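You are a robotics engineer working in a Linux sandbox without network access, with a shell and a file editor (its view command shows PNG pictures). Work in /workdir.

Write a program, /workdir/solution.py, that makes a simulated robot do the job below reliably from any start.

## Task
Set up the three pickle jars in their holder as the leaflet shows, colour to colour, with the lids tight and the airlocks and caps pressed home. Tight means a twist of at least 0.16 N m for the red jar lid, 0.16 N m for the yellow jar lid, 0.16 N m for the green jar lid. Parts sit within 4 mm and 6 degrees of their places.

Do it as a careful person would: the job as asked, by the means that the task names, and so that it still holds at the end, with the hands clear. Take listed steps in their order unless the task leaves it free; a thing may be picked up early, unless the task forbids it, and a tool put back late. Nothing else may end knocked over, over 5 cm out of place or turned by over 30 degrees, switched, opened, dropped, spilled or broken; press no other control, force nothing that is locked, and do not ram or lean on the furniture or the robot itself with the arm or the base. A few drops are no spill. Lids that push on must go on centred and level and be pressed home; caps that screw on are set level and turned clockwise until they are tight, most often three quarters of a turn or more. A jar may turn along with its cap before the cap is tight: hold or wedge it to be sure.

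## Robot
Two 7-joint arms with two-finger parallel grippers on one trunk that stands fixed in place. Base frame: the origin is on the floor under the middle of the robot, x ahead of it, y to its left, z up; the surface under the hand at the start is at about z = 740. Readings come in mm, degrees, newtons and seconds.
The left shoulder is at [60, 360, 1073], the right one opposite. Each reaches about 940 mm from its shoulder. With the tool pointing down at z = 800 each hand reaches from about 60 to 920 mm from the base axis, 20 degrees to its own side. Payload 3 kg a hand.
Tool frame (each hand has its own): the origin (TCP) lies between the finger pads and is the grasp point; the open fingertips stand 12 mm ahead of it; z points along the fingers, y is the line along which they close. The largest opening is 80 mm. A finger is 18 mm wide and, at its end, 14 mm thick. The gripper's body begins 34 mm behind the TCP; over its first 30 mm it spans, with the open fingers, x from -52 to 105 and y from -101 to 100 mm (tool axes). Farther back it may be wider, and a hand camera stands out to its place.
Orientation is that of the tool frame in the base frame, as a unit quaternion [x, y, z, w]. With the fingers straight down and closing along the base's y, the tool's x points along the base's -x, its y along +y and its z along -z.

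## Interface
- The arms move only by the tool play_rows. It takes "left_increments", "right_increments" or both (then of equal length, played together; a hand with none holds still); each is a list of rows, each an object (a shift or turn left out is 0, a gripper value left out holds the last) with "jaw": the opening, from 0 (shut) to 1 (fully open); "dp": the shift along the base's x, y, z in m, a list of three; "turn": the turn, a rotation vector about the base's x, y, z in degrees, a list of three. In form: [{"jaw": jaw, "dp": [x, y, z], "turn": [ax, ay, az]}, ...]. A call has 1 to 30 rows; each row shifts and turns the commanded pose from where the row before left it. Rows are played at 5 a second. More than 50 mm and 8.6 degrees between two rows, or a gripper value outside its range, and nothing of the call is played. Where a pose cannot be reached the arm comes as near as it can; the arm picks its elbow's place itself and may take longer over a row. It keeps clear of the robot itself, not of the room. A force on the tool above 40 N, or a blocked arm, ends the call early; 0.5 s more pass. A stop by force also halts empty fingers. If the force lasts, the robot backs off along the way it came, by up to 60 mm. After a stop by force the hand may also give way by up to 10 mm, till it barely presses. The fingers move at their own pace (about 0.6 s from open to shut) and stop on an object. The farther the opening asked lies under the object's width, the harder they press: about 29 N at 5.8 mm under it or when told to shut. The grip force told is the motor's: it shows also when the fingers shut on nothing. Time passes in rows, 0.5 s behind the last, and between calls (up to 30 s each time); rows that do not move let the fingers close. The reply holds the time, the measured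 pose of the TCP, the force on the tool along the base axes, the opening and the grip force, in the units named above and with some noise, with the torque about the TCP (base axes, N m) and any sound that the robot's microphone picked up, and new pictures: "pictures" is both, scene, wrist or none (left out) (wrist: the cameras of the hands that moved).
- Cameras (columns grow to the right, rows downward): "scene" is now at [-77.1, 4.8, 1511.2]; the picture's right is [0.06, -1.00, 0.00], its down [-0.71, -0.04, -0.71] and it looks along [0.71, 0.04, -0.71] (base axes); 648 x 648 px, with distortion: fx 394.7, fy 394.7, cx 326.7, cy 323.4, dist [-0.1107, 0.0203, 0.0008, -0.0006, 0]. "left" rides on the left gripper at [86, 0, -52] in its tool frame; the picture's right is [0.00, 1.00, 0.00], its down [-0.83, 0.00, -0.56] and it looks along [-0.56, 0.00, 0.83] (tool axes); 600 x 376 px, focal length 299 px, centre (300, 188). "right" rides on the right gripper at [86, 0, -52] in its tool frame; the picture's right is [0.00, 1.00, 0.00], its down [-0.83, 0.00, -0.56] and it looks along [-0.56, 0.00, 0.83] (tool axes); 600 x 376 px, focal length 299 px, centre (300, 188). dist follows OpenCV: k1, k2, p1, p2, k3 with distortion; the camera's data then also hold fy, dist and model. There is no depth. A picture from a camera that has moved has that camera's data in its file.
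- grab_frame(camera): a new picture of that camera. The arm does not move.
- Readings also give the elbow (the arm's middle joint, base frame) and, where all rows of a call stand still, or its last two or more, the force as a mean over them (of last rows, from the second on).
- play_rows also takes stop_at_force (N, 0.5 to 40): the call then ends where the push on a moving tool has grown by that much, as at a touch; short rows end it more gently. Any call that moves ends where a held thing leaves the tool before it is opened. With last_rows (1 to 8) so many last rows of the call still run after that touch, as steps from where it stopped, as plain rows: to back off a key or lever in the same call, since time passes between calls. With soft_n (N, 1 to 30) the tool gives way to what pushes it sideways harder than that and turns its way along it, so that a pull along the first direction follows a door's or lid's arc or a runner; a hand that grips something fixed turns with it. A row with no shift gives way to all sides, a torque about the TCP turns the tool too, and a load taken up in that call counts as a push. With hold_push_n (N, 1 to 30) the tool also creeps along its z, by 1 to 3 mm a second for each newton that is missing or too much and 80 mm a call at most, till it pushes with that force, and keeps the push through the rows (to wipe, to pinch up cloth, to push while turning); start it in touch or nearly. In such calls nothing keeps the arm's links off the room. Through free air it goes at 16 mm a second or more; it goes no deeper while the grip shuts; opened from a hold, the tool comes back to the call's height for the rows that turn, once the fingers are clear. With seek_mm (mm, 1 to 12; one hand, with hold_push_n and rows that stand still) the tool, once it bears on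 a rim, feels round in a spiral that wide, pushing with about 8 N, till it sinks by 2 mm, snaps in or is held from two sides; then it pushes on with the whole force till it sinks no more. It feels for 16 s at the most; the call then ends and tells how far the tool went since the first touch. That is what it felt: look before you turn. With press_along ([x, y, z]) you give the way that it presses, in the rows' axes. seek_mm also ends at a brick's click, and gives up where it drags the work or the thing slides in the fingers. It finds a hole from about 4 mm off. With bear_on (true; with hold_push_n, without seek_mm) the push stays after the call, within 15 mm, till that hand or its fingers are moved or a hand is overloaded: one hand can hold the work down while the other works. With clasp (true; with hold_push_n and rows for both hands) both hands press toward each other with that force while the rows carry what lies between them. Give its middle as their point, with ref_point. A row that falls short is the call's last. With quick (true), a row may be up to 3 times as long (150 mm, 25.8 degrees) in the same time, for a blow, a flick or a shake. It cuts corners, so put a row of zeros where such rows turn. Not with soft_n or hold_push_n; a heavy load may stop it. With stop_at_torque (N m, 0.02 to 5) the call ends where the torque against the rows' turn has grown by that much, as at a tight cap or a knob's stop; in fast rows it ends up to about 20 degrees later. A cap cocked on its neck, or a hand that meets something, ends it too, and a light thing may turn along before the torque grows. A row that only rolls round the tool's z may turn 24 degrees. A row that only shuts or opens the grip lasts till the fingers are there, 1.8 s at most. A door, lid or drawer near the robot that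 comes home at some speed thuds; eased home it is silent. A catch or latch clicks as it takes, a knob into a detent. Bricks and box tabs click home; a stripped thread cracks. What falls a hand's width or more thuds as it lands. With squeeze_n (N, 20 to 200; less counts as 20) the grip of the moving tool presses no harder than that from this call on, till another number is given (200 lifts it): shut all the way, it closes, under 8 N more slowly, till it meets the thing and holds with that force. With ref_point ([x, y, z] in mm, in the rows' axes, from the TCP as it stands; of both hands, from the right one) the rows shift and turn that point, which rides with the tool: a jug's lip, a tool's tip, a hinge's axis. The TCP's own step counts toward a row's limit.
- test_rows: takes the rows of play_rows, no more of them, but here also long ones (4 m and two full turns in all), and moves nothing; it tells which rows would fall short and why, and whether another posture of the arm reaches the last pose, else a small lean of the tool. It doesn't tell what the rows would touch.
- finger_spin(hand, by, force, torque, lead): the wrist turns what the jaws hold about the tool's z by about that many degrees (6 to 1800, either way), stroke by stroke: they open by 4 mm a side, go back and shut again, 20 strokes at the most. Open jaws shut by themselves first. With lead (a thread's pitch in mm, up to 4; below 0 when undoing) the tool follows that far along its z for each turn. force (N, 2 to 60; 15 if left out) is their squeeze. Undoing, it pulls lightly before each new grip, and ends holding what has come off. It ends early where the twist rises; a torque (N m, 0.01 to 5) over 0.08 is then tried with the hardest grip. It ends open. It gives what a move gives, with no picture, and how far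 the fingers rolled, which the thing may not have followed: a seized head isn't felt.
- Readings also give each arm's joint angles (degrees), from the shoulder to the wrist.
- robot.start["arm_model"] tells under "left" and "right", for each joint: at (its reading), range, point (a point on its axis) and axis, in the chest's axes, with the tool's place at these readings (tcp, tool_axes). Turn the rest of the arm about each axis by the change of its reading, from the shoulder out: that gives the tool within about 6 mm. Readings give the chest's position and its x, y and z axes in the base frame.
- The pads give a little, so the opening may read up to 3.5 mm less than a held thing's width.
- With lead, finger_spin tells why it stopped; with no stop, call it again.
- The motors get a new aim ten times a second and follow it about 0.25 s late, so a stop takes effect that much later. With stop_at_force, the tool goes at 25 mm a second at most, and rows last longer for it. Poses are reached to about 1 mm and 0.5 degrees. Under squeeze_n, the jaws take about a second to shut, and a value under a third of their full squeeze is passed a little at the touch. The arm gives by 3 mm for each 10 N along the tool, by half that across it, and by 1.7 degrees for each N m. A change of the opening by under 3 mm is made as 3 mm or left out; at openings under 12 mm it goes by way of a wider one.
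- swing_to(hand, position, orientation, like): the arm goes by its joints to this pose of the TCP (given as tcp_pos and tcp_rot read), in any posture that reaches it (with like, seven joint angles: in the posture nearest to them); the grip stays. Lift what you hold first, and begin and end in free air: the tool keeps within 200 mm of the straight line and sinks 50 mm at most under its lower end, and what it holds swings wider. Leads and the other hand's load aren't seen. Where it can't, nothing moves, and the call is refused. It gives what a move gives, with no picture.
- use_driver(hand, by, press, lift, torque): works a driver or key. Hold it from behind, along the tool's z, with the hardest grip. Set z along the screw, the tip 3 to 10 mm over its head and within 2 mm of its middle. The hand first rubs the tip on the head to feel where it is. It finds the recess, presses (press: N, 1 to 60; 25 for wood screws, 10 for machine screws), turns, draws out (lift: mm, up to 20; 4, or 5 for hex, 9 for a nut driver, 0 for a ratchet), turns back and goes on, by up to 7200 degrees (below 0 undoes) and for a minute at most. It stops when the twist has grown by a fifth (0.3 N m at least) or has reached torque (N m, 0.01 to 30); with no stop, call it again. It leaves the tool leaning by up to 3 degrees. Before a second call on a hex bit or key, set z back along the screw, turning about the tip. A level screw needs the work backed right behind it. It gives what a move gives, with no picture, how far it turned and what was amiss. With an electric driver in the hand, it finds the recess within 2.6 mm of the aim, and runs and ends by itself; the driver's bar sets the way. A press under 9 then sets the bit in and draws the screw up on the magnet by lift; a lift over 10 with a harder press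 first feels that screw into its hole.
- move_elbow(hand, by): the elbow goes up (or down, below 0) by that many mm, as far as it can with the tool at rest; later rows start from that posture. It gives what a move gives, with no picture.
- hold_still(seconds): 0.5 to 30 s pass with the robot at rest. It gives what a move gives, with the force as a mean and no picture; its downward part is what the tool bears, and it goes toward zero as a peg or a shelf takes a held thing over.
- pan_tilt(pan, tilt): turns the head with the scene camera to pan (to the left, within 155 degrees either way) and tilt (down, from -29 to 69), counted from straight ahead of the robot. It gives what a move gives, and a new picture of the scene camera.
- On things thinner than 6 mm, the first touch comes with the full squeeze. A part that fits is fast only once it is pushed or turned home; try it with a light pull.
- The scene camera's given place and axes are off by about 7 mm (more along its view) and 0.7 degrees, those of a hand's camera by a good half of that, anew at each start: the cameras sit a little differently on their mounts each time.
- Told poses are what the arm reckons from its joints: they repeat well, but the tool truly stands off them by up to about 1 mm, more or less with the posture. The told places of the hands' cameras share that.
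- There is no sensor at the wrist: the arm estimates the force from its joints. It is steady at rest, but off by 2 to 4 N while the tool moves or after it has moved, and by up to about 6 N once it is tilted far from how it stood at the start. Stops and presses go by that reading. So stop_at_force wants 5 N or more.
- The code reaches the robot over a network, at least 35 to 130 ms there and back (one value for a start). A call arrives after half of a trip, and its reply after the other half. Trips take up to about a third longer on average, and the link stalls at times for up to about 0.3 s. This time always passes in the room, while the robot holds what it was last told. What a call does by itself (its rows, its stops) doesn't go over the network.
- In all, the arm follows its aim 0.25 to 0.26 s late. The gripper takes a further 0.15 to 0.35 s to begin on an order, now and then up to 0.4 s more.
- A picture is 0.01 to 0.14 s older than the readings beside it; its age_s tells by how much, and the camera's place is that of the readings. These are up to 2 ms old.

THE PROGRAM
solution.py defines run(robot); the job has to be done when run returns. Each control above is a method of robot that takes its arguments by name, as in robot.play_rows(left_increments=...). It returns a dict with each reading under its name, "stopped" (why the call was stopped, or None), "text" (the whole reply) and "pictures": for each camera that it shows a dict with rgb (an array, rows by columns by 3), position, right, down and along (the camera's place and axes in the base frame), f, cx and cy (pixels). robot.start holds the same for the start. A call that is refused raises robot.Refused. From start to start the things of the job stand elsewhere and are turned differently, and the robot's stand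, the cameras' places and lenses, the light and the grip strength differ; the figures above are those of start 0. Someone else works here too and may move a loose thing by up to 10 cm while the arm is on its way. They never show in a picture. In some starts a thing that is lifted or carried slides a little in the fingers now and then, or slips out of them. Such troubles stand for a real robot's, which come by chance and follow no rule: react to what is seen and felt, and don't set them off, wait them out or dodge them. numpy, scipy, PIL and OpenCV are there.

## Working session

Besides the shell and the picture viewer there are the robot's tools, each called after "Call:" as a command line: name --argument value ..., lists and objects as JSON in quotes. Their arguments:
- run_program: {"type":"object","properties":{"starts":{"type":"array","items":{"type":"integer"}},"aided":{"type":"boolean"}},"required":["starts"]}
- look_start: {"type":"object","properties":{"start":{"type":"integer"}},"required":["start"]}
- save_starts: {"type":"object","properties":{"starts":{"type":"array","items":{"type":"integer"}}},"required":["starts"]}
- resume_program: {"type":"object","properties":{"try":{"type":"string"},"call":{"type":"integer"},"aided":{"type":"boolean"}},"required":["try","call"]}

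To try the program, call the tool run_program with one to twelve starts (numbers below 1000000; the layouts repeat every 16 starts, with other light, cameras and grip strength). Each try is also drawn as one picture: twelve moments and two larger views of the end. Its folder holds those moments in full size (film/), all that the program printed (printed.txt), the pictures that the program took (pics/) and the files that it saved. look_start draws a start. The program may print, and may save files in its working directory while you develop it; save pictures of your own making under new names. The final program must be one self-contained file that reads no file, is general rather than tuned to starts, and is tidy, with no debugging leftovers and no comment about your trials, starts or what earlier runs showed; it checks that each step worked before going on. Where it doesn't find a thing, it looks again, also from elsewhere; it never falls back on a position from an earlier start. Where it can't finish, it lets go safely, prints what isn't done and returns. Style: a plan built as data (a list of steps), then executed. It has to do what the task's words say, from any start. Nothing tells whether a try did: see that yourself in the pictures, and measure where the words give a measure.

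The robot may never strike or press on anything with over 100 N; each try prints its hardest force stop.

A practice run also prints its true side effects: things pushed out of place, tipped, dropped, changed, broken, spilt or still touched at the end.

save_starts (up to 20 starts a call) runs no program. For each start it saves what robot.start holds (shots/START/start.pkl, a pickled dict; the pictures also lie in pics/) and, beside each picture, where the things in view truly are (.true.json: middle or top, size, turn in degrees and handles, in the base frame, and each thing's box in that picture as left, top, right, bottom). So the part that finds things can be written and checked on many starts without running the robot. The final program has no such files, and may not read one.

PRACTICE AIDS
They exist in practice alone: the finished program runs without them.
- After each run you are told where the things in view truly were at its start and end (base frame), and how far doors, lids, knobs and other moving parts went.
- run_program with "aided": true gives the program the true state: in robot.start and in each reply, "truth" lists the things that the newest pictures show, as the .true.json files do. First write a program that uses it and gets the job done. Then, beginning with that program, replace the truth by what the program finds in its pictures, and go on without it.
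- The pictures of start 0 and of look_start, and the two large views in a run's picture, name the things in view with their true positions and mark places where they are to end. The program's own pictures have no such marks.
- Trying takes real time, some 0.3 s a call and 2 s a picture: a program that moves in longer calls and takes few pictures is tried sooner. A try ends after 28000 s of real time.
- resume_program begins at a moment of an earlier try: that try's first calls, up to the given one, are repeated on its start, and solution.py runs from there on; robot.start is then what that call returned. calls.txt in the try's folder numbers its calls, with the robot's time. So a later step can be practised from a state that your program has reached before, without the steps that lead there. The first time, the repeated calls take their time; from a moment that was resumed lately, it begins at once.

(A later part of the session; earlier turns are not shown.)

Call:
run_program --starts '[109,113,115,117,118,120,121,123]' --aided true

```text
start 109: the program ran to its end; ended at 896 s after 542 calls; force stops 0; side effects: none; picture: runs/025_start109/film.png
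truly, at the start (base frame, mm): oak jar holder middle [632.0, -14.0, 757.0], turned -92.0 degrees; red label jar middle [686.0, 198.0, 799.0], turned 13.0 degrees; glass weight middle [690.0, 379.0, 753.0], turned -20.0 degrees; yellow label jar middle [481.0, 266.0, 799.0], turned -98.0 degrees; glass weight middle [549.0, 373.0, 753.0], turned -60.0 degrees; green label jar middle [752.0, 107.0, 799.0], turned 166.0 degrees; glass weight middle [424.0, 16.0, 753.0], turned -71.0 degrees; red jar lid middle [643.0, -487.0, 750.0], turned 84.0 degrees; red airlock middle [780.0, -147.0, 756.0], turned 105.0 degrees; red airlock cap middle [535.0, -153.0, 746.0], turned 74.0 degrees; yellow jar lid middle [518.0, -63.0, 750.0], turned 11.0 degrees; yellow airlock middle [399.0, -282.0, 756.0], turned 161.0 degrees; yellow airlock cap middle [653.0, -282.0, 746.0], turned 2.0 degrees; green jar lid middle [826.0, -298.0, 750.0], turned 104.0 degrees; green airlock middle [767.0, -39.0, 756.0], turned 65.0 degrees; green airlock cap middle [557.0, -217.0, 746.0], turned -96.0 degrees
truly, at the end (base frame, mm): oak jar holder middle [632.0, -13.0, 757.0], turned -92.0 degrees; red label jar middle [636.0, 82.0, 808.0], turned -2.0 degrees; glass weight middle [628.0, -109.0, 846.0], turned -52.0 degrees; yellow label jar middle [632.0, -13.0, 808.0], turned -93.0 degrees; glass weight middle [635.0, 81.0, 846.0], turned -85.0 degrees; green label jar middle [628.0, -109.0, 808.0], turned 179.0 degrees; glass weight middle [632.0, -13.0, 846.0], turned -61.0 degrees; red jar lid middle [636.0, 82.0, 865.0], turned 32.0 degrees; red airlock middle [636.0, 82.0, 908.0], turned 88.0 degrees; red airlock cap middle [636.0, 82.0, 950.0], turned 86.0 degrees; yellow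 jar lid middle [632.0, -13.0, 865.0], turned -22.0 degrees; yellow airlock middle [632.0, -14.0, 908.0], turned -47.0 degrees; yellow airlock cap middle [632.0, -13.0, 950.0], turned 34.0 degrees; green jar lid middle [628.0, -109.0, 865.0], turned 28.0 degrees; green airlock middle [628.0, -109.0, 908.0], turned -28.0 degrees; green airlock cap middle [628.0, -109.0, 950.0], turned -132.0 degrees
All three jars are set up.
cpu 132 views 105 calls 542 t 896.5

start 113: the program ran to its end; ended at 926 s after 546 calls; force stops 0; side effects: none; picture: runs/025_start113/film.png
truly, at the start (base frame, mm): oak jar holder middle [679.0, -27.0, 757.0], turned -87.0 degrees; red label jar middle [545.0, 32.0, 799.0], turned 29.0 degrees; glass weight middle [694.0, 350.0, 753.0], turned 136.0 degrees; yellow label jar middle [475.0, 363.0, 799.0], turned 4.0 degrees; glass weight middle [792.0, 140.0, 753.0], turned -53.0 degrees; green label jar middle [650.0, 198.0, 799.0], turned 124.0 degrees; glass weight middle [394.0, 206.0, 753.0], turned 50.0 degrees; red jar lid middle [467.0, -258.0, 750.0], turned -105.0 degrees; red airlock middle [686.0, -479.0, 756.0], turned -52.0 degrees; red airlock cap middle [520.0, -164.0, 746.0], turned -71.0 degrees; yellow jar lid middle [693.0, -264.0, 750.0], turned -179.0 degrees; yellow airlock middle [529.0, -445.0, 756.0], turned -22.0 degrees; yellow airlock cap middle [659.0, -346.0, 746.0], turned -9.0 degrees; green jar lid middle [585.0, -245.0, 750.0], turned 87.0 degrees; green airlock middle [787.0, -16.0, 756.0], turned -77.0 degrees; green airlock cap middle [805.0, -124.0, 746.0], turned -82.0 degrees
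truly, at the end (base frame, mm): oak jar holder middle [678.0, -27.0, 757.0], turned -87.0 degrees; red label jar middle [674.0, 68.0, 808.0], turned 4.0 degrees; glass weight middle [673.0, 68.0, 846.0], turned 109.0 degrees; yellow label jar middle [678.0, -27.0, 808.0], turned -86.0 degrees; glass weight middle [677.0, -27.0, 846.0], turned -49.0 degrees; green label jar middle [683.0, -122.0, 808.0], turned 93.0 degrees; glass weight middle [683.0, -122.0, 846.0], turned -20.0 degrees; red jar lid middle [674.0, 68.0, 865.0], turned -176.0 degrees; red airlock middle [674.0, 68.0, 908.0], turned -177.0 degrees; red airlock cap middle [674.0, 68.0, 950.0], turned -53.0 degrees; yellow jar lid middle [678.0, -27.0, 865.0], turned 95.0 degrees; yellow airlock middle [678.0, -27.0, 908.0], turned -177.0 degrees; yellow airlock cap middle [678.0, -27.0, 950.0], turned 23.0 degrees; green jar lid middle [683.0, -122.0, 865.0], turned 0.0 degrees; green airlock middle [683.0, -122.0, 908.0], turned -130.0 degrees; green airlock cap middle [683.0, -122.0, 950.0], turned -75.0 degrees
All three jars are set up.
cpu 131 views 104 calls 546 t 926.4

start 115: the program ran to its end; ended at 947 s after 557 calls; force stops 0; side effects: none; picture: runs/025_start115/film.png
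truly, at the start (base frame, mm): oak jar holder middle [767.0, 112.0, 757.0], turned 83.0 degrees; red label jar middle [878.0, 421.0, 799.0], turned 141.0 degrees; glass weight middle [739.0, 374.0, 753.0], turned -14.0 degrees; yellow label jar middle [611.0, 413.0, 799.0], turned -137.0 degrees; glass weight middle [652.0, 278.0, 753.0], turned 151.0 degrees; green label jar middle [535.0, 253.0, 799.0], turned -131.0 degrees; glass weight middle [945.0, 294.0, 753.0], turned -56.0 degrees; red jar lid middle [437.0, -135.0, 750.0], turned -29.0 degrees; red airlock middle [514.0, -344.0, 756.0], turned 8.0 degrees; red airlock cap middle [649.0, 105.0, 746.0], turned -153.0 degrees; yellow jar lid middle [510.0, 60.0, 750.0], turned -99.0 degrees; yellow airlock middle [666.0, -99.0, 756.0], turned 169.0 degrees; yellow airlock cap middle [626.0, 6.0, 746.0], turned -59.0 degrees; green jar lid middle [598.0, -229.0, 750.0], turned 53.0 degrees; green airlock middle [830.0, -132.0, 756.0], turned 95.0 degrees; green airlock cap middle [801.0, -385.0, 746.0], turned 40.0 degrees
truly, at the end (base frame, mm): oak jar holder middle [767.0, 112.0, 757.0], turned 82.0 degrees; red label jar middle [754.0, 18.0, 808.0], turned 83.0 degrees; glass weight middle [753.0, 17.0, 846.0], turned -36.0 degrees; yellow label jar middle [768.0, 112.0, 808.0], turned 172.0 degrees; glass weight middle [767.0, 111.0, 846.0], turned 143.0 degrees; green label jar middle [781.0, 206.0, 808.0], turned 172.0 degrees; glass weight middle [782.0, 207.0, 846.0], turned -111.0 degrees; red jar lid middle [754.0, 18.0, 865.0], turned -126.0 degrees; red airlock middle [754.0, 18.0, 908.0], turned -128.0 degrees; red airlock cap middle [754.0, 18.0, 950.0], turned -175.0 degrees; yellow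 jar lid middle [768.0, 112.0, 865.0], turned -167.0 degrees; yellow airlock middle [768.0, 112.0, 908.0], turned 127.0 degrees; yellow airlock cap middle [768.0, 112.0, 950.0], turned -37.0 degrees; green jar lid middle [781.0, 206.0, 865.0], turned 1.0 degrees; green airlock middle [781.0, 206.0, 908.0], turned 147.0 degrees; green airlock cap middle [781.0, 206.0, 950.0], turned 95.0 degrees
All three jars are set up.
cpu 108 views 108 calls 557 t 946.8

start 117: the program ran to its end; ended at 797 s after 472 calls; force stops 0; side effects: none; picture: runs/025_start117/film.png
truly, at the start (base frame, mm): oak jar holder middle [690.0, 70.0, 757.0], turned -90.0 degrees; red label jar middle [515.0, 127.0, 799.0], turned 164.0 degrees; glass weight middle [591.0, 343.0, 753.0], turned -51.0 degrees; yellow label jar middle [944.0, 412.0, 799.0], turned -80.0 degrees; glass weight middle [672.0, 387.0, 753.0], turned 144.0 degrees; green label jar middle [775.0, 287.0, 799.0], turned -147.0 degrees; glass weight middle [812.0, 114.0, 753.0], turned 164.0 degrees; red jar lid middle [464.0, -139.0, 750.0], turned -56.0 degrees; red airlock middle [555.0, -22.0, 756.0], turned 125.0 degrees; red airlock cap middle [648.0, 261.0, 746.0], turned -164.0 degrees; yellow jar lid middle [596.0, -149.0, 750.0], turned 87.0 degrees; yellow airlock middle [783.0, -380.0, 756.0], turned -87.0 degrees; yellow airlock cap middle [715.0, -362.0, 746.0], turned 101.0 degrees; green jar lid middle [658.0, -244.0, 750.0], turned -110.0 degrees; green airlock middle [561.0, -255.0, 756.0], turned -115.0 degrees; green airlock cap middle [628.0, -383.0, 746.0], turned 57.0 degrees
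truly, at the end (base frame, mm): oak jar holder middle [690.0, 70.0, 757.0], turned -90.0 degrees; red label jar middle [690.0, 165.0, 808.0], turned 180.0 degrees; glass weight middle [689.0, -26.0, 846.0], turned -83.0 degrees; yellow label jar middle [690.0, 70.0, 808.0], turned -90.0 degrees; glass weight middle [690.0, 165.0, 846.0], turned 132.0 degrees; green label jar middle [690.0, -25.0, 808.0], turned 179.0 degrees; glass weight middle [689.0, 69.0, 846.0], turned 152.0 degrees; red jar lid middle [690.0, 165.0, 865.0], turned -116.0 degrees; red airlock middle [690.0, 165.0, 908.0], turned 180.0 degrees; red airlock cap middle [690.0, 165.0, 950.0], turned 121.0 degrees; yellow jar lid middle [690.0, 70.0, 865.0], turned 13.0 degrees; yellow airlock middle [690.0, 70.0, 908.0], turned 179.0 degrees; yellow airlock cap middle [690.0, 70.0, 950.0], turned 116.0 degrees; green jar lid middle [690.0, -25.0, 865.0], turned 173.0 degrees; green airlock middle [690.0, -25.0, 908.0], turned -180.0 degrees; green airlock cap middle [690.0, -25.0, 950.0], turned 87.0 degrees
All three jars are set up.
cpu 97 views 91 calls 472 t 796.5

start 118: the program ran to its end; ended at 799 s after 464 calls; force stops 0; side effects: none; picture: runs/025_start118/film.png
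truly, at the start (base frame, mm): oak jar holder middle [781.0, 68.0, 757.0], turned -88.0 degrees; red label jar middle [467.0, 397.0, 799.0], turned -127.0 degrees; glass weight middle [665.0, 228.0, 753.0], turned -62.0 degrees; yellow label jar middle [533.0, 232.0, 799.0], turned -163.0 degrees; glass weight middle [546.0, 48.0, 753.0], turned -126.0 degrees; green label jar middle [796.0, 406.0, 799.0], turned -95.0 degrees; glass weight middle [563.0, 426.0, 753.0], turned -111.0 degrees; red jar lid middle [400.0, -126.0, 750.0], turned 137.0 degrees; red airlock middle [845.0, -339.0, 756.0], turned -102.0 degrees; red airlock cap middle [678.0, -19.0, 746.0], turned 87.0 degrees; yellow jar lid middle [611.0, -143.0, 750.0], turned 30.0 degrees; yellow airlock middle [558.0, -301.0, 756.0], turned -124.0 degrees; yellow airlock cap middle [533.0, -387.0, 746.0], turned 175.0 degrees; green jar lid middle [716.0, -211.0, 750.0], turned -89.0 degrees; green airlock middle [715.0, -330.0, 756.0], turned 68.0 degrees; green airlock cap middle [556.0, -30.0, 746.0], turned -86.0 degrees
truly, at the end (base frame, mm): oak jar holder middle [781.0, 68.0, 757.0], turned -88.0 degrees; red label jar middle [778.0, 163.0, 808.0], turned -88.0 degrees; glass weight middle [781.0, 68.0, 846.0], turned -73.0 degrees; yellow label jar middle [781.0, 68.0, 808.0], turned -177.0 degrees; glass weight middle [779.0, 163.0, 846.0], turned -104.0 degrees; green label jar middle [784.0, -27.0, 808.0], turned -87.0 degrees; glass weight middle [785.0, -27.0, 846.0], turned -138.0 degrees; red jar lid middle [778.0, 163.0, 865.0], turned 94.0 degrees; red airlock middle [778.0, 163.0, 908.0], turned -178.0 degrees; red airlock cap middle [778.0, 163.0, 950.0], turned 104.0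 degrees; yellow jar lid middle [781.0, 68.0, 865.0], turned -42.0 degrees; yellow airlock middle [781.0, 68.0, 908.0], turned -163.0 degrees; yellow airlock cap middle [781.0, 68.0, 950.0], turned 162.0 degrees; green jar lid middle [784.0, -27.0, 865.0], turned 154.0 degrees; green airlock middle [784.0, -27.0, 908.0], turned -117.0 degrees; green airlock cap middle [784.0, -27.0, 950.0], turned -100.0 degrees
All three jars are set up.
cpu 91 views 91 calls 464 t 799.1

start 120: the program ran to its end; ended at 844 s after 494 calls; force stops 0; side effects: none; picture: runs/025_start120/film.png
truly, at the start (base frame, mm): oak jar holder middle [713.0, 135.0, 757.0], turned -89.0 degrees; red label jar middle [710.0, 411.0, 799.0], turned 72.0 degrees; glass weight middle [480.0, 450.0, 753.0], turned -133.0 degrees; yellow label jar middle [521.0, 212.0, 799.0], turned -84.0 degrees; glass weight middle [841.0, 214.0, 753.0], turned -115.0 degrees; green label jar middle [831.0, 437.0, 799.0], turned 156.0 degrees; glass weight middle [509.0, 332.0, 753.0], turned 81.0 degrees; red jar lid middle [740.0, -389.0, 750.0], turned -11.0 degrees; red airlock middle [515.0, -147.0, 756.0], turned -40.0 degrees; red airlock cap middle [634.0, -62.0, 746.0], turned 153.0 degrees; yellow jar lid middle [550.0, 81.0, 750.0], turned 73.0 degrees; yellow airlock middle [744.0, -185.0, 756.0], turned -150.0 degrees; yellow airlock cap middle [564.0, -240.0, 746.0], turned -179.0 degrees; green jar lid middle [517.0, -51.0, 750.0], turned 8.0 degrees; green airlock middle [861.0, 70.0, 756.0], turned -38.0 degrees; green airlock cap middle [609.0, 212.0, 746.0], turned -175.0 degrees
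truly, at the end (base frame, mm): oak jar holder middle [713.0, 135.0, 757.0], turned -89.0 degrees; red label jar middle [711.0, 230.0, 808.0], turned 92.0 degrees; glass weight middle [714.0, 39.0, 846.0], turned -161.0 degrees; yellow label jar middle [713.0, 135.0, 808.0], turned -89.0 degrees; glass weight middle [712.0, 134.0, 846.0], turned -111.0 degrees; green label jar middle [715.0, 40.0, 808.0], turned 91.0 degrees; glass weight middle [711.0, 230.0, 846.0], turned 84.0 degrees; red jar lid middle [711.0, 230.0, 865.0], turned -54.0 degrees; red airlock middle [711.0, 230.0, 908.0], turned 178.0 degrees; red airlock cap middle [711.0, 230.0, 950.0], turned 139.0 degrees; yellow jar lid middle [713.0, 135.0, 865.0], turned -1.0 degrees; yellow airlock middle [712.0, 135.0, 908.0], turned -179.0 degrees; yellow airlock cap middle [713.0, 135.0, 950.0], turned -163.0 degrees; green jar lid middle [715.0, 40.0, 865.0], turned -80.0 degrees; green airlock middle [715.0, 39.0, 908.0], turned -119.0 degrees; green airlock cap middle [715.0, 40.0, 950.0], turned -174.0 degrees
All three jars are set up.
cpu 119 views 95 calls 494 t 844.0

start 121: the program ran to its end; ended at 931 s after 540 calls; force stops 1, the hardest at 40 N; side effects: none; picture: runs/025_start121/film.png
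truly, at the start (base frame, mm): oak jar holder middle [714.0, 95.0, 757.0], turned -91.0 degrees; red label jar middle [687.0, 486.0, 799.0], turned 131.0 degrees; glass weight middle [483.0, 87.0, 753.0], turned 52.0 degrees; yellow label jar middle [962.0, 382.0, 799.0], turned -74.0 degrees; glass weight middle [570.0, 411.0, 753.0], turned -169.0 degrees; green label jar middle [405.0, 187.0, 799.0], turned -156.0 degrees; glass weight middle [586.0, 317.0, 753.0], turned -76.0 degrees; red jar lid middle [875.0, -153.0, 750.0], turned 76.0 degrees; red airlock middle [825.0, 80.0, 756.0], turned 126.0 degrees; red airlock cap middle [508.0, 167.0, 746.0], turned -89.0 degrees; yellow jar lid middle [688.0, -114.0, 750.0], turned 89.0 degrees; yellow airlock middle [470.0, -228.0, 756.0], turned 91.0 degrees; yellow airlock cap middle [581.0, -212.0, 746.0], turned 22.0 degrees; green jar lid middle [575.0, -103.0, 750.0], turned -165.0 degrees; green airlock middle [732.0, -294.0, 756.0], turned -85.0 degrees; green airlock cap middle [627.0, -329.0, 746.0], turned -7.0 degrees
truly, at the end (base frame, mm): oak jar holder middle [714.0, 95.0, 757.0], turned -91.0 degrees; red label jar middle [687.0, 486.0, 799.0], turned 131.0 degrees; glass weight middle [483.0, 87.0, 753.0], turned 52.0 degrees; yellow label jar middle [986.0, 483.0, 769.0], turned 105.0 degrees; glass weight middle [570.0, 411.0, 753.0], turned -169.0 degrees; green label jar middle [405.0, 187.0, 799.0], turned -156.0 degrees; glass weight middle [586.0, 317.0, 753.0], turned -76.0 degrees; red jar lid middle [875.0, -153.0, 750.0], turned 76.0 degrees; red airlock middle [460.0, -114.0, 756.0], turned -139.0 degrees; red airlock cap middle [508.0, 167.0, 746.0], turned -89.0 degrees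; yellow jar lid middle [688.0, -114.0, 750.0], turned 89.0 degrees; yellow airlock middle [470.0, -228.0, 756.0], turned 91.0 degrees; yellow airlock cap middle [581.0, -212.0, 746.0], turned 22.0 degrees; green jar lid middle [575.0, -103.0, 750.0], turned -165.0 degrees; green airlock middle [732.0, -294.0, 756.0], turned -85.0 degrees; green airlock cap middle [627.0, -329.0, 746.0], turned -7.0 degrees
fetch forward what the jars would hem in: the red airlock is not between the fingers
stand the yellow jar in its pocket: the yellow jar slipped out of the fingers
stand the yellow jar in its pocket: the fingers did not close on the yellow jar as they should
stand the yellow jar in its pocket: the fingers did not close on the yellow jar as they should
stand the yellow jar in its pocket: the fingers did not close on the yellow jar as they should
stand the yellow jar in its pocket: the fingers did not close on the yellow jar as they should
stand the yellow jar in its pocket: the fingers did not close on the yellow jar as they should
stand the yellow jar in its pocket: the fingers did not close on the yellow jar as they should
stand the yellow jar in its pocket: the fingers did not close on the yellow jar as they should
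stand the yellow jar in its pocket: the fingers did not close on the yellow jar as they should
stand the yellow jar in its pocket: no way was found to bring the yellow jar to its seat
stand the yellow jar in its pocket: no way was found to bring the yellow jar to its seat
stand the yellow jar in its pocket: no way was found to bring the yellow jar to its seat
stand the yellow jar in its pocket: no way was found to bring the yellow jar to its seat
stand the yellow jar in its pocket: no way was found to bring the yellow jar to its seat
Not done: stand the yellow jar in its pocket; stand the red jar in its pocket; stand the green jar in its pocket; put a weight into the yellow jar; put a weight
cpu 160 views 101 calls 540 t 931.0

start 123: the program ran to its end; ended at 992 s after 594 calls; force stops 0; side effects: none; picture: runs/025_start123/film.png
truly, at the start (base frame, mm): oak jar holder middle [761.0, 14.0, 757.0], turned -91.0 degrees; red label jar middle [731.0, 431.0, 799.0], turned 58.0 degrees; glass weight middle [801.0, 225.0, 753.0], turned 145.0 degrees; yellow label jar middle [603.0, 98.0, 799.0], turned 81.0 degrees; glass weight middle [943.0, 352.0, 753.0], turned -165.0 degrees; green label jar middle [715.0, 214.0, 799.0], turned 103.0 degrees; glass weight middle [696.0, 337.0, 753.0], turned 61.0 degrees; red jar lid middle [581.0, -255.0, 750.0], turned 0.0 degrees; red airlock middle [864.0, -81.0, 756.0], turned 73.0 degrees; red airlock cap middle [521.0, -156.0, 746.0], turned 70.0 degrees; yellow jar lid middle [690.0, -388.0, 750.0], turned -1.0 degrees; yellow airlock middle [641.0, -145.0, 756.0], turned 50.0 degrees; yellow airlock cap middle [546.0, -21.0, 746.0], turned 61.0 degrees; green jar lid middle [721.0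, -287.0, 750.0], turned -157.0 degrees; green airlock middle [817.0, -451.0, 756.0], turned -39.0 degrees; green airlock cap middle [558.0, -345.0, 746.0], turned -161.0 degrees
truly, at the end (base frame, mm): oak jar holder middle [753.0, 15.0, 757.0], turned -95.0 degrees; red label jar middle [761.0, 110.0, 808.0], turned 86.0 degrees; glass weight middle [752.0, 15.0, 846.0], turned 111.0 degrees; yellow label jar middle [753.0, 14.0, 808.0], turned 86.0 degrees; glass weight middle [761.0, 110.0, 846.0], turned -154.0 degrees; green label jar middle [746.0, -80.0, 808.0], turned 86.0 degrees; glass weight middle [747.0, -80.0, 846.0], turned 43.0 degrees; red jar lid middle [761.0, 110.0, 865.0], turned -64.0 degrees; red airlock middle [761.0, 110.0, 908.0], turned 142.0 degrees; red airlock cap middle [761.0, 110.0, 950.0], turned 109.0 degrees; yellow jar lid middle [753.0, 14.0, 865.0], turned -65.0 degrees; yellow airlock middle [753.0, 14.0, 908.0], turned 179.0 degrees; yellow airlock cap middle [753.0, 14.0, 950.0], turned 71.0 degrees; green jar lid middle [746.0, -80.0, 865.0], turned 124.0 degrees; green airlock middle [746.0, -80.0, 908.0], turned 176.0 degrees; green airlock cap middle [746.0, -80.0, 950.0], turned -150.0 degrees
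All three jars are set up.
cpu 141 views 112 calls 594 t 992.4
```

```bash
cd /workdir
cut -c1-200 runs/025_start121/trace.txt | head -90
```

```text
   0.0 #0 STEP find the things
  25.1 #24     elbow left [-101.2, 342.8, 1356.0]
 112.8 #100 STEP fetch forward what the jars would hem in
 112.8 #100   take red airlock (824.8,79.5,756.0) left slant 82 skew -35 cost 16.1 to (625.0,40.0,756.0) lean 90
 147.3 #105    recheck True red airlock ag 0.85/118 err (-0.4,-1.0,0.0) lean 90.0/90
 151.6 #107     feel 8.0 free (-0.1,-0.5,-0.2) z 758.8
 151.6 #108    recheck False red airlock ag 0.15/47 err (-0.4,-1.0,0.0) lean 90.0/90
 152.8 #109 !! fetch forward what the jars would hem in: the red airlock is not between the fingers
 152.8 #109 STEP fetch forward what the jars would hem in
 152.8 #109    SEARCH red airlock
 193.7 #135    examine True (824.3,79.5,756.0) red airlock ag 0.93/161 err (-0.1,-0.8,-0.0) lean 90.0/90
 193.7 #135    found red airlock (824.9,79.2,756.0) lean 90 
 193.7 #135   take red airlock (824.9,79.2,756.0) left slant 86 skew -65 cost 17.6 to (440.0,-145.0,756.0) lean 90
 224.1 #140    recheck True red airlock ag 0.80/152 err (-0.9,-0.7,-0.0) lean 90.0/90
 228.4 #142     feel 8.0 free (-0.2,-0.1,-0.7) z 758.3
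 228.4 #143    recheck True red airlock ag 0.70/70 err (-0.8,-0.7,-0.0) lean 90.0/90
 230.5 #144     shut 34.4 29.0
 237.2 #149    grasp red airlock ag 0.05/63 err (-24.4,13.8,-12.7) lean 90.3/111 change (-1.4,0.0,-1.8) (0.1,-0.0,0.1)
 241.5 #151     feel 8.0 touch (0.6,0.4,5.5) z 757.5
 244.0 #154    recheck False red airlock ag 0.02/152 err (-20.0,14.0,0.0) lean 90.0/90
 244.0 #154    SEARCH red airlock
 251.7 #158     elbow left [-98.8, 337.0, 1357.1]
 257.9 #162     elbow right [-15.0, -398.0, 1388.8]
 290.7 #184    examine True (461.1,-114.2,756.0) red airlock ag 0.85/144 err (1.2,-0.1,-0.0) lean 90.0/90
 290.7 #184    found red airlock (461.2,-114.1,756.0) lean 90 
 290.7 #184 STEP stand the yellow jar in its pocket
 290.7 #184   take yellow jar (961.8,381.6,799.0) left slant 50 skew 0 cost 21.6 to (700.0,340.0,740.0) lean 0
 308.4 #193    recheck True yellow jar ag 0.00/0 err (-0.2,-0.4,0.0) lean 0.0/0
 312.8 #195     feel 8.0 free (-0.1,0.1,-1.4) z 857.6
 312.8 #196    recheck True yellow jar ag 0.71/240 err (0.1,0.1,0.0) lean 0.0/0
 314.9 #197     shut 51.5 28.9
 318.0 #200     ['heard: thud']
 318.0 #200     STOP play_rows stopped in row 5 (left hand): the held thing left the tool; the commanded pose is now the measured one
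 318.0 #200 !! stand the yellow jar in its pocket: the yellow jar slipped out of the fingers
 318.0 #200 STEP stand the yellow jar in its pocket
 318.0 #200    SEARCH yellow jar
 357.1 #225    examine True (927.3,469.8,769.0) yellow jar ag 0.97/185 err (-0.0,-0.5,0.0) lean 90.0/90
 357.1 #225    found yellow jar (927.0,469.5,769.0) lean 90 
 357.1 #225   take yellow jar (927.0,469.5,769.0) left slant 95 skew 0 cost 13.9 to (460.0,261.0,769.0) lean 90
 375.2 #231    recheck True yellow jar ag 0.97/120 err (0.5,-0.6,0.0) lean 90.0/90
 379.4 #233     feel 8.0 free (-0.6,0.6,-0.1) z 781.9
 379.4 #234    recheck True yellow jar ag 0.80/35 err (-0.4,-0.5,0.0) lean 90.0/90
 381.3 #235     shut 65.3 28.7
 384.4 #237 !! stand the yellow jar in its pocket: the fingers did not close on the yellow jar as they should
 384.4 #237 STEP stand the yellow jar in its pocket
 384.4 #237    SEARCH yellow jar
 427.0 #263    examine True (930.9,469.6,769.0) yellow jar ag 0.97/185 err (0.1,-0.6,0.1) lean 90.0/90
 427.0 #263    found yellow jar (931.1,469.4,769.1) lean 90 
 427.0 #263   take yellow jar (931.1,469.4,769.1) left slant 60 skew 0 cost 29.8 to (380.0,20.0,740.0) lean 0
 445.2 #269    recheck True yellow jar ag 0.75/120 err (0.9,-0.8,0.1) lean 90.0/90
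 449.6 #271     feel 8.0 free (-0.2,0.7,0.1) z 785.0
 449.6 #272    recheck True yellow jar ag 0.00/0 err (0.9,-0.8,0.1) lean 90.0/90
 451.7 #273     shut 65.0 28.3
 455.1 #275 !! stand the yellow jar in its pocket: the fingers did not close on the yellow jar as they should
 455.1 #275 STEP stand the yellow jar in its pocket
 455.1 #275    SEARCH yellow jar
 494.6 #300    examine True (934.5,470.9,769.0) yellow jar ag 0.98/186 err (-0.5,-0.0,0.0) lean 90.0/90
 494.6 #300    found yellow jar (934.5,471.0,769.0) lean 90 
 494.6 #300   take yellow jar (934.5,471.0,769.0) left slant 65 skew 0 cost 33.7 to (380.0,20.0,740.0) lean 0
 511.3 #306    recheck True yellow jar ag 0.92/120 err (-0.1,-0.6,0.0) lean 90.0/90
 515.6 #308     feel 8.0 free (0.6,-0.4,0.2) z 783.3
 515.6 #309    recheck True yellow jar ag 0.00/0 err (-0.1,-0.6,0.0) lean 90.0/90
 517.5 #310     shut 64.6 27.1
 520.8 #312 !! stand the yellow jar in its pocket: the fingers did not close on the yellow jar as they should
 520.8 #312 STEP stand the yellow jar in its pocket
 520.8 #312    SEARCH yellow jar
 563.1 #338    examine True (940.4,473.9,769.0) yellow jar ag 0.98/190 err (-0.9,-0.4,0.1) lean 90.0/90
 563.1 #338    found yellow jar (940.1,473.6,769.1) lean 90 
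 563.1 #338   take yellow jar (940.1,473.6,769.1) left slant 65 skew 0 cost 40.0 to (580.0,20.0,740.0) lean 0
 580.1 #344    recheck True yellow jar ag 0.38/120 err (0.1,-0.7,0.1) lean 90.0/90
 584.5 #346     feel 8.0 free (-0.0,-0.3,-0.4) z 785.2
 584.5 #347    recheck True yellow jar ag 0.00/0 err (0.1,-0.7,0.1) lean 90.0/90
 586.4 #348     shut 64.3 27.1
 590.4 #350 !! stand the yellow jar in its pocket: the fingers did not close on the yellow jar as they should
 590.4 #350 STEP stand the yellow jar in its pocket
 590.4 #350    SEARCH yellow jar
 630.7 #375    examine True (942.9,475.0,769.0) yellow jar ag 0.98/188 err (-0.5,-0.4,0.3) lean 90.0/90
 630.7 #375    found yellow jar (942.5,474.6,769.3) lean 90 
 630.7 #375   take yellow jar (942.5,474.6,769.3) left slant 75 skew 0 cost 20.2 to (460.0,261.0,769.0) lean 90
 644.3 #381    recheck True yellow jar ag 0.97/120 err (-0.2,-1.2,0.3) lean 90.0/90
 648.5 #383     feel 8.0 free (0.3,-0.2,-1.1) z 785.9
 648.5 #384    recheck True yellow jar ag 0.96/48 err (-0.7,-1.3,0.3) lean 90.0/90
 650.4 #385     shut 64.4 27.6
 653.8 #387 !! stand the yellow jar in its pocket: the fingers did not close on the yellow jar as they should
 653.8 #387 STEP stand the yellow jar in its pocket
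 653.8 #387    SEARCH yellow jar
 696.8 #413    examine True (942.4,474.4,769.0) yellow jar ag 0.97/189 err (-0.7,0.2,0.2) lean 90.0/90
 696.8 #413    found yellow jar (942.3,474.2,769.2) lean 90 
 696.8 #413   take yellow jar (942.3,474.2,769.2) left slant 65 skew 0 cost 45.1 to (580.0,20.0,740.0) lean 0
 716.4 #419    recheck True yellow jar ag 0.95/120 err (0.2,-0.0,0.2) lean 90.0/90
```

```bash
cd /workdir; for s in 109 113 115 117 118 120 123; do echo == $s; grep "!!\|SEARCH\|found\|STOP\|VAULT\|seek\|False$\|recheck False" runs/025_start$s/trace.txt | grep -v "seated.*fast False\|cpu\|All three\|finger_spin" | cut -c1-170; grep -c elbow runs/025_start$s/trace.txt; done
```

```text
== 109
 174.2 #123    recheck False green airlock ag 0.04/165 err (-5.0,-5.0,0.0) lean 90.0/90
 174.2 #123    SEARCH green airlock
 191.7 #139    found green airlock (544.7,-315.6,756.0) lean 90 
 648.2 #394    recheck False red airlock ag 0.14/174 err (-7.0,-11.0,0.0) lean 90.0/90
 648.2 #394    SEARCH red airlock
 671.2 #410    found red airlock (447.4,-190.0,756.0) lean 90 
6
== 113
 222.8 #144    recheck False green airlock ag 0.03/145 err (2.0,13.0,0.0) lean 90.0/90
 222.8 #144    SEARCH green airlock
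 262.0 #169    found green airlock (537.9,-353.1,756.0) lean 90 
 731.6 #418    recheck False red airlock ag 0.32/98 err (-0.2,0.4,-0.0) lean 90.0/90
 815.0 #465    VAULT right
9
== 115
 702.6 #403    recheck False green airlock ag 0.02/181 err (-6.0,18.0,0.0) lean 90.0/90
 702.6 #403    SEARCH green airlock
 721.6 #418    found green airlock (486.9,-38.3,756.0) lean 90 
 870.1 #503    recheck False green cap ag 0.29/120 err (1.9,-0.3,0.5) lean 0.0/0
 905.6 #527    recheck False green cap ag 0.21/120 err (-1.5,-1.2,0.5) lean 0.0/0
9
== 117
7
== 118
3
== 120
 587.6 #344    recheck False yellow airlock ag 0.13/77 err (0.4,0.5,-0.0) lean 90.0/90
7
== 123
 175.3 #123    recheck False red airlock ag 0.03/151 err (21.0,17.0,0.0) lean 90.0/90
 175.3 #123    SEARCH red airlock
 214.3 #148    found red airlock (418.2,-57.3,756.0) lean 90 
9
```

```bash
cd /workdir; for r in runs/*/trace.txt; do awk -v r=$(basename $(dirname $r)) '/ take .* jar/{t=$0; getline_n=0} /shut/{if(t!=""){w=$0; sub(/.*shut/,"",w); s=t; sub(/.*take/,"",s); if (s !~ /slant (0|5|10|15) /) print r, s, "W" w; t=""}} /jar slipped/{print r,"    SLIP",$0}' $r; done | cut -c1-170 | grep -v "025_start121.*9[234][0-9]\."
```

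```text
016_start0  red jar (813.4,360.7,799.0) left slant 20 skew 0 cost 1.0  W 51.5 29.1
016_start7  red jar (821.7,303.6,799.0) left slant 20 skew 0 cost 1.2  W 51.4 30.1
016_start7  green jar (650.1,338.6,799.0) left slant 20 skew 0 cost 1.2  W 51.4 29.9
018_start101  yellow jar (943.9,413.0,799.0) left slant 30 skew 0 cost 4.2  W 51.5 36.4
018_start105  yellow jar (961.6,381.6,799.0) left slant 45 skew 0 cost 13.2 to (460.0,-40.0,740.0) lean 0 W 51.8 38.3
018_start105     SLIP  305.1 #208 !! stand the yellow jar in its pocket: the yellow jar slipped out of the fingers
018_start105  yellow jar (418.6,31.4,769.0) left slant 65 skew 0 cost 19.7 to (460.0,-40.0,740.0) lean 0 W 57.9 37.5
022_start110     SLIP  179.4 #148 !! stand the green jar in its pocket: the green jar slipped out of the fingers
022_start110  green jar (651.5,566.1,769.3) left slant 65 skew 0 cost 19.8 to (420.0,100.0,740.0) lean 0 W 58.2 25.4
025_start117  yellow jar (942.6,412.5,799.0) left slant 30 skew 0 cost 4.9  W 51.4 38.5
025_start121  yellow jar (961.8,381.6,799.0) left slant 50 skew 0 cost 21.6 to (700.0,340.0,740.0) lean 0 W 51.5 28.9
025_start121     SLIP  318.0 #200 !! stand the yellow jar in its pocket: the yellow jar slipped out of the fingers
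025_start121  yellow jar (956.1,476.3,769.0) left slant 90 skew 0 cost 44.2 to (460.0,261.0,769.0) lean 90 W 0.0 23.2
```

```bash
cd /workdir/dev; python3 lg.py 025_start121 108 149 193 196 234 272
```

```text
(no output)
```

View /tmp/o.png

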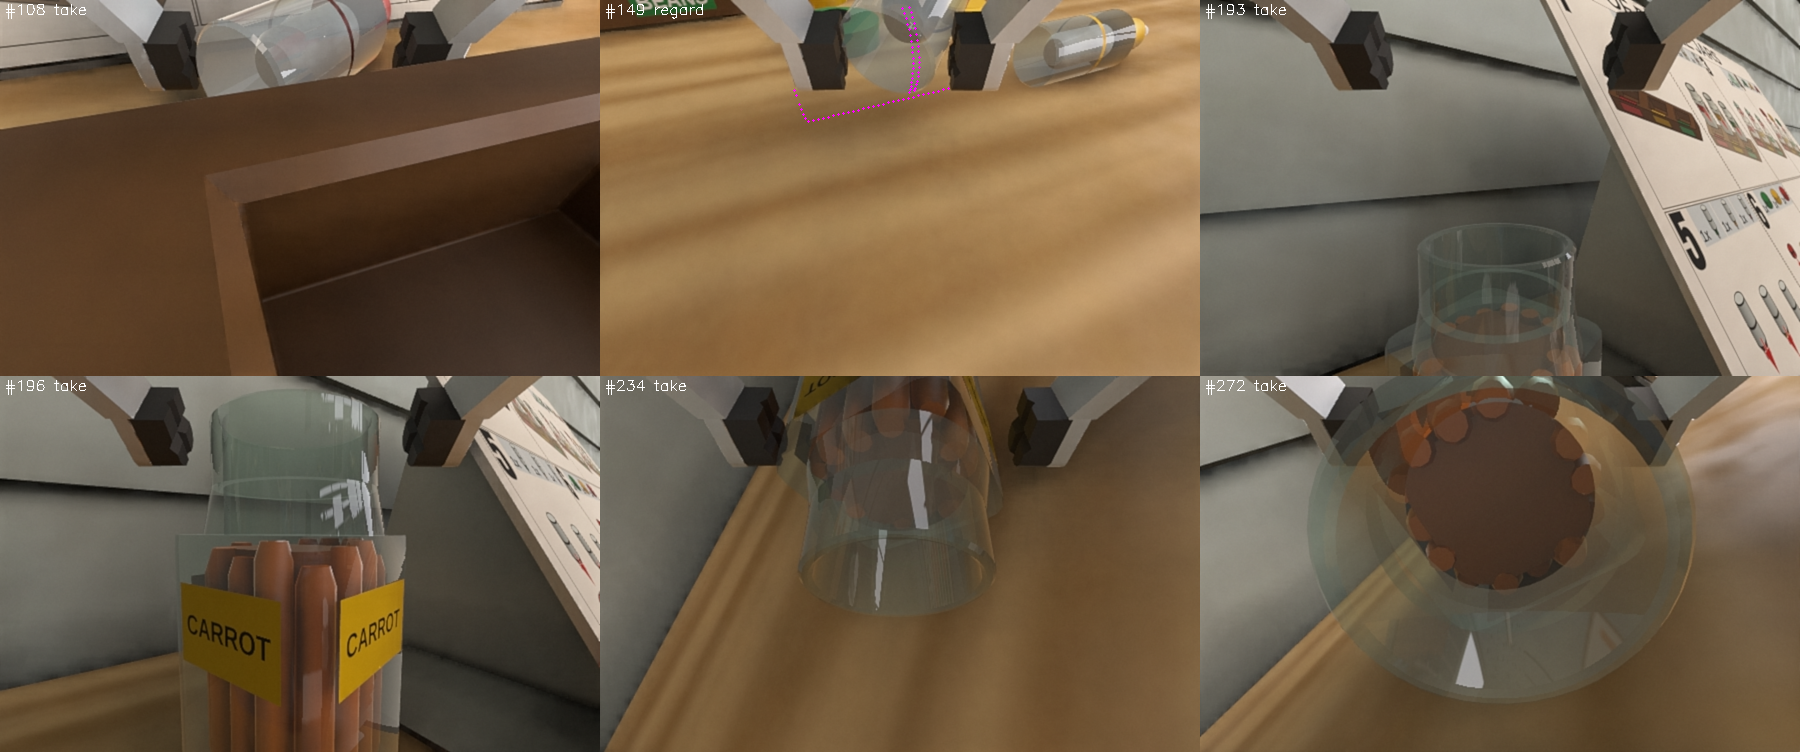

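```bash
cd /workdir; grep -n -A12 "take yellow jar (961" runs/018_start105/trace.txt | cut -c1-170; sed -n '195,210p' runs/018_start105/calls.txt; echo; sed -n '194,201p' runs/025_start121/calls.txt; grep -A8 "take green jar" runs/022_start110/trace.txt | head -10 | cut -c1-170; for r in runs/02[25]*/trace.txt; do awk '/ take .* jar/{t=$0} /shut/{if(t!=""){w=$4; s=t; sub(/.*slant /,"",s); sub(/ .*/,"",s); printf "%s:%s ", s,w; t=""}}' $r; done; echo; grep -h "grasp .* jar" runs/02[25]*/trace.txt | sed 's/.*grasp//' | awk '{print $4,$6,$8,$10,$11}' | head -60 | column -c 200
```

```text
20: 249.4 #175   take yellow jar (961.6,381.6,799.0) left slant 45 skew 0 cost 13.2 to (460.0,-40.0,740.0) lean 0
21- 259.4 #180    recheck True yellow jar ag 0.00/7 err (-0.4,-0.4,0.0) lean 0.0/0
22- 262.8 #182     feel 8.0 free (-0.2,2.4,0.2) z 859.8
23- 262.8 #183    recheck True yellow jar ag 0.60/240 err (-1.3,-2.9,0.0) lean 0.0/0
24- 264.1 #184     feel 8.0 free (0.3,-2.5,0.2) z 859.8
25- 265.9 #185     shut 51.8 38.3
26- 282.9 #191     feel 8.0 touch (-0.9,-0.1,5.7) z 859.6
27- 285.0 #194    recheck True yellow jar ag 0.00/0 err (-1.0,0.0,0.0) lean 0.0/0
28- 285.0 #194   take yellow jar (460.0,-40.0,799.0) right slant 10 skew 0 cost 0.3 
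29- 298.7 #203    recheck True yellow jar ag 0.99/96 err (-0.8,-1.5,-0.0) lean 0.0/0
30- 301.9 #205     feel 8.0 free (0.5,-0.1,1.0) z 854.9
31- 301.9 #206    recheck True yellow jar ag 0.59/120 err (-1.2,-1.6,-0.0) lean 0.0/0
32- 303.8 #207     shut 51.8 38.4
195 286.7 s test_rows
196 288.2 s play_rows
197 292.5 s play_rows
198 293.4 s play_rows
199 294.5 s play_rows
200 294.6 s test_rows
201 297.2 s play_rows
202 298.7 s play_rows
203 298.7 s grab_frame
204 299.5 s play_rows
205 301.9 s play_rows
206 301.9 s grab_frame
207 303.8 s play_rows
208 305.1 s play_rows
209 306.4 s play_rows
210 306.6 s test_rows

194 309.6 s play_rows
195 312.8 s play_rows
196 313.0 s grab_frame
197 314.9 s play_rows
198 316.2 s play_rows
199 316.5 s test_rows
200 318.0 s play_rows
201 319.7 s play_rows
 169.6 #139   take green jar (737.7,544.3,799.0) left slant 10 skew 0 cost 1.4 
 173.1 #143    recheck True green jar ag 1.00/104 err (-0.1,1.2,0.0) lean 0.0/0
 176.3 #145     feel 8.0 free (0.2,-0.5,0.4) z 854.3
 176.3 #146    recheck True green jar ag 0.59/120 err (-0.2,1.2,0.0) lean 0.0/0
 178.0 #147     shut 51.8 25.7
 179.4 #148     STOP play_rows stopped in row 3 (left hand): the held thing left the tool; the commanded pose is now the measured one
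 179.4 #148 !! stand the green jar in its pocket: the green jar slipped out of the fingers
 179.4 #148 STEP stand the green jar in its pocket
 179.4 #148    SEARCH green jar
--
5:51.8 10:51.8 10:51.8 10:51.8 10:51.5 10:51.8 65:58.2 10:51.6 10:51.9 10:51.5 10:51.5 10:51.9 10:51.4 10:51.4 10:51.8 10:51.5 10:51.5 10:51.8 10:51.4 10:51.4 5:51.8 15:51.2 10:51.2 10:51.4 15:52.0 10:51.3 10:51.5 5:51.8 10:51.8 10:51.8 10:51.8 10:51.5 10:51.5 5:51.8 15:51.4 10:51.4 30:51.4 10:51.8 10:51.4 10:51.8 10:51.5 15:51.8 10:51.9 10:51.5 10:51.9 50:51.5 95:65.3 60:65.0 65:64.6 65:64.3 75:64.4 65:64.3 95:62.5 90:0.0 10:51.6 10:51.6 10:52.0 bash: column: command not found
```

```bash
cd /workdir; grep "holder holder\|finger_spin\|STEP\|seek" runs/025_start123/trace.txt | cut -c1-210 | sed -n '8,44p'; ls runs/025_start123/film | head -20
```

```text
 272.2 #192 STEP stand the green jar in its pocket
 291.1 #206    holder holder ag 0.69/290 err (-0.3,-0.0,-0.0) lean 0.0/0
 297.8 #211 STEP put a weight into the yellow jar
 314.5 #226    holder holder ag 0.71/373 err (0.0,0.1,-0.0) lean 0.0/0
 319.8 #231 STEP put a weight into the red jar
 364.3 #266    holder holder ag 0.81/282 err (-0.3,0.5,-0.0) lean 0.0/0
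 370.3 #271 STEP put a weight into the green jar
 387.1 #285    holder holder ag 0.81/289 err (-0.2,0.2,-0.0) lean 0.0/0
 392.5 #290 STEP screw the yellow lid on tight
 420.5 #310    holder holder ag 0.90/211 err (-0.9,0.2,-0.0) lean 0.0/0
 428.4 #319    holder holder ag 0.89/262 err (-0.8,0.5,-0.0) lean 0.0/0
 469.7 #321     finger_spin ['fingers rolled: 413.0', 'strokes: 5', 'stopped: the twist at the wrist rose to the torque asked for'] [753.2, 14.4, 868.0]
 470.6 #323 STEP screw the red lid on tight
 490.3 #338    holder holder ag 0.90/124 err (-1.2,0.2,-0.0) lean 0.0/0
 510.1 #352    holder holder ag 0.81/280 err (-0.6,0.6,-0.0) lean 0.0/0
 551.4 #354     finger_spin ['fingers rolled: 441.0', 'strokes: 5', 'stopped: the twist at the wrist rose to the torque asked for'] [761.0, 109.4, 869.1]
 553.6 #357 STEP screw the green lid on tight
 577.6 #375    holder holder ag 0.85/287 err (-0.9,0.2,-0.0) lean 0.0/0
 585.0 #384    holder holder ag 0.81/278 err (-0.9,-0.1,-0.0) lean 0.0/0
 626.3 #386     finger_spin ['fingers rolled: 448.0', 'strokes: 5', 'stopped: the twist at the wrist rose to the torque asked for'] [745.4, -80.0, 868.8]
 628.5 #389 STEP press the yellow airlock into its lid
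 707.4 #428    holder holder ag 0.00/0 err (-1.9,0.4,-0.0) lean 0.0/0
 717.1 #434 STEP press the red airlock into its lid
 761.3 #450    holder holder ag 0.00/0 err (-0.6,0.2,-0.0) lean 0.0/0
 762.4 #452    holder holder ag 0.00/4 err (-0.6,0.5,-0.0) lean 0.0/0
 771.6 #458 STEP press the green airlock into its lid
 853.2 #500    holder holder ag 0.00/0 err (-2.2,0.1,-0.0) lean 0.0/0
 863.4 #506 STEP press the yellow cap onto its airlock
 882.5 #521    holder holder ag 0.88/298 err (-1.0,0.4,-0.0) lean 0.0/0
 893.3 #527 STEP press the red cap onto its airlock
 913.3 #541    holder holder ag 0.95/143 err (-1.0,0.8,-0.0) lean 0.0/0
 926.0 #547 STEP press the green cap onto its airlock
 953.3 #566    holder holder ag 0.84/286 err (-0.9,0.3,-0.0) lean 0.0/0
 965.9 #572 STEP look the jars over
 987.3 #590 STEP let go
 987.3 #590 STEP withdraw
 992.4 #594 STEP withdraw
00_0s.png
01_25s.png
02_63s.png
03_87s.png
04_156s.png
05_208s.png
06_296s.png
07_367s.png
08_551s.png
09_696s.png
10_923s.png
11_992s.png
```

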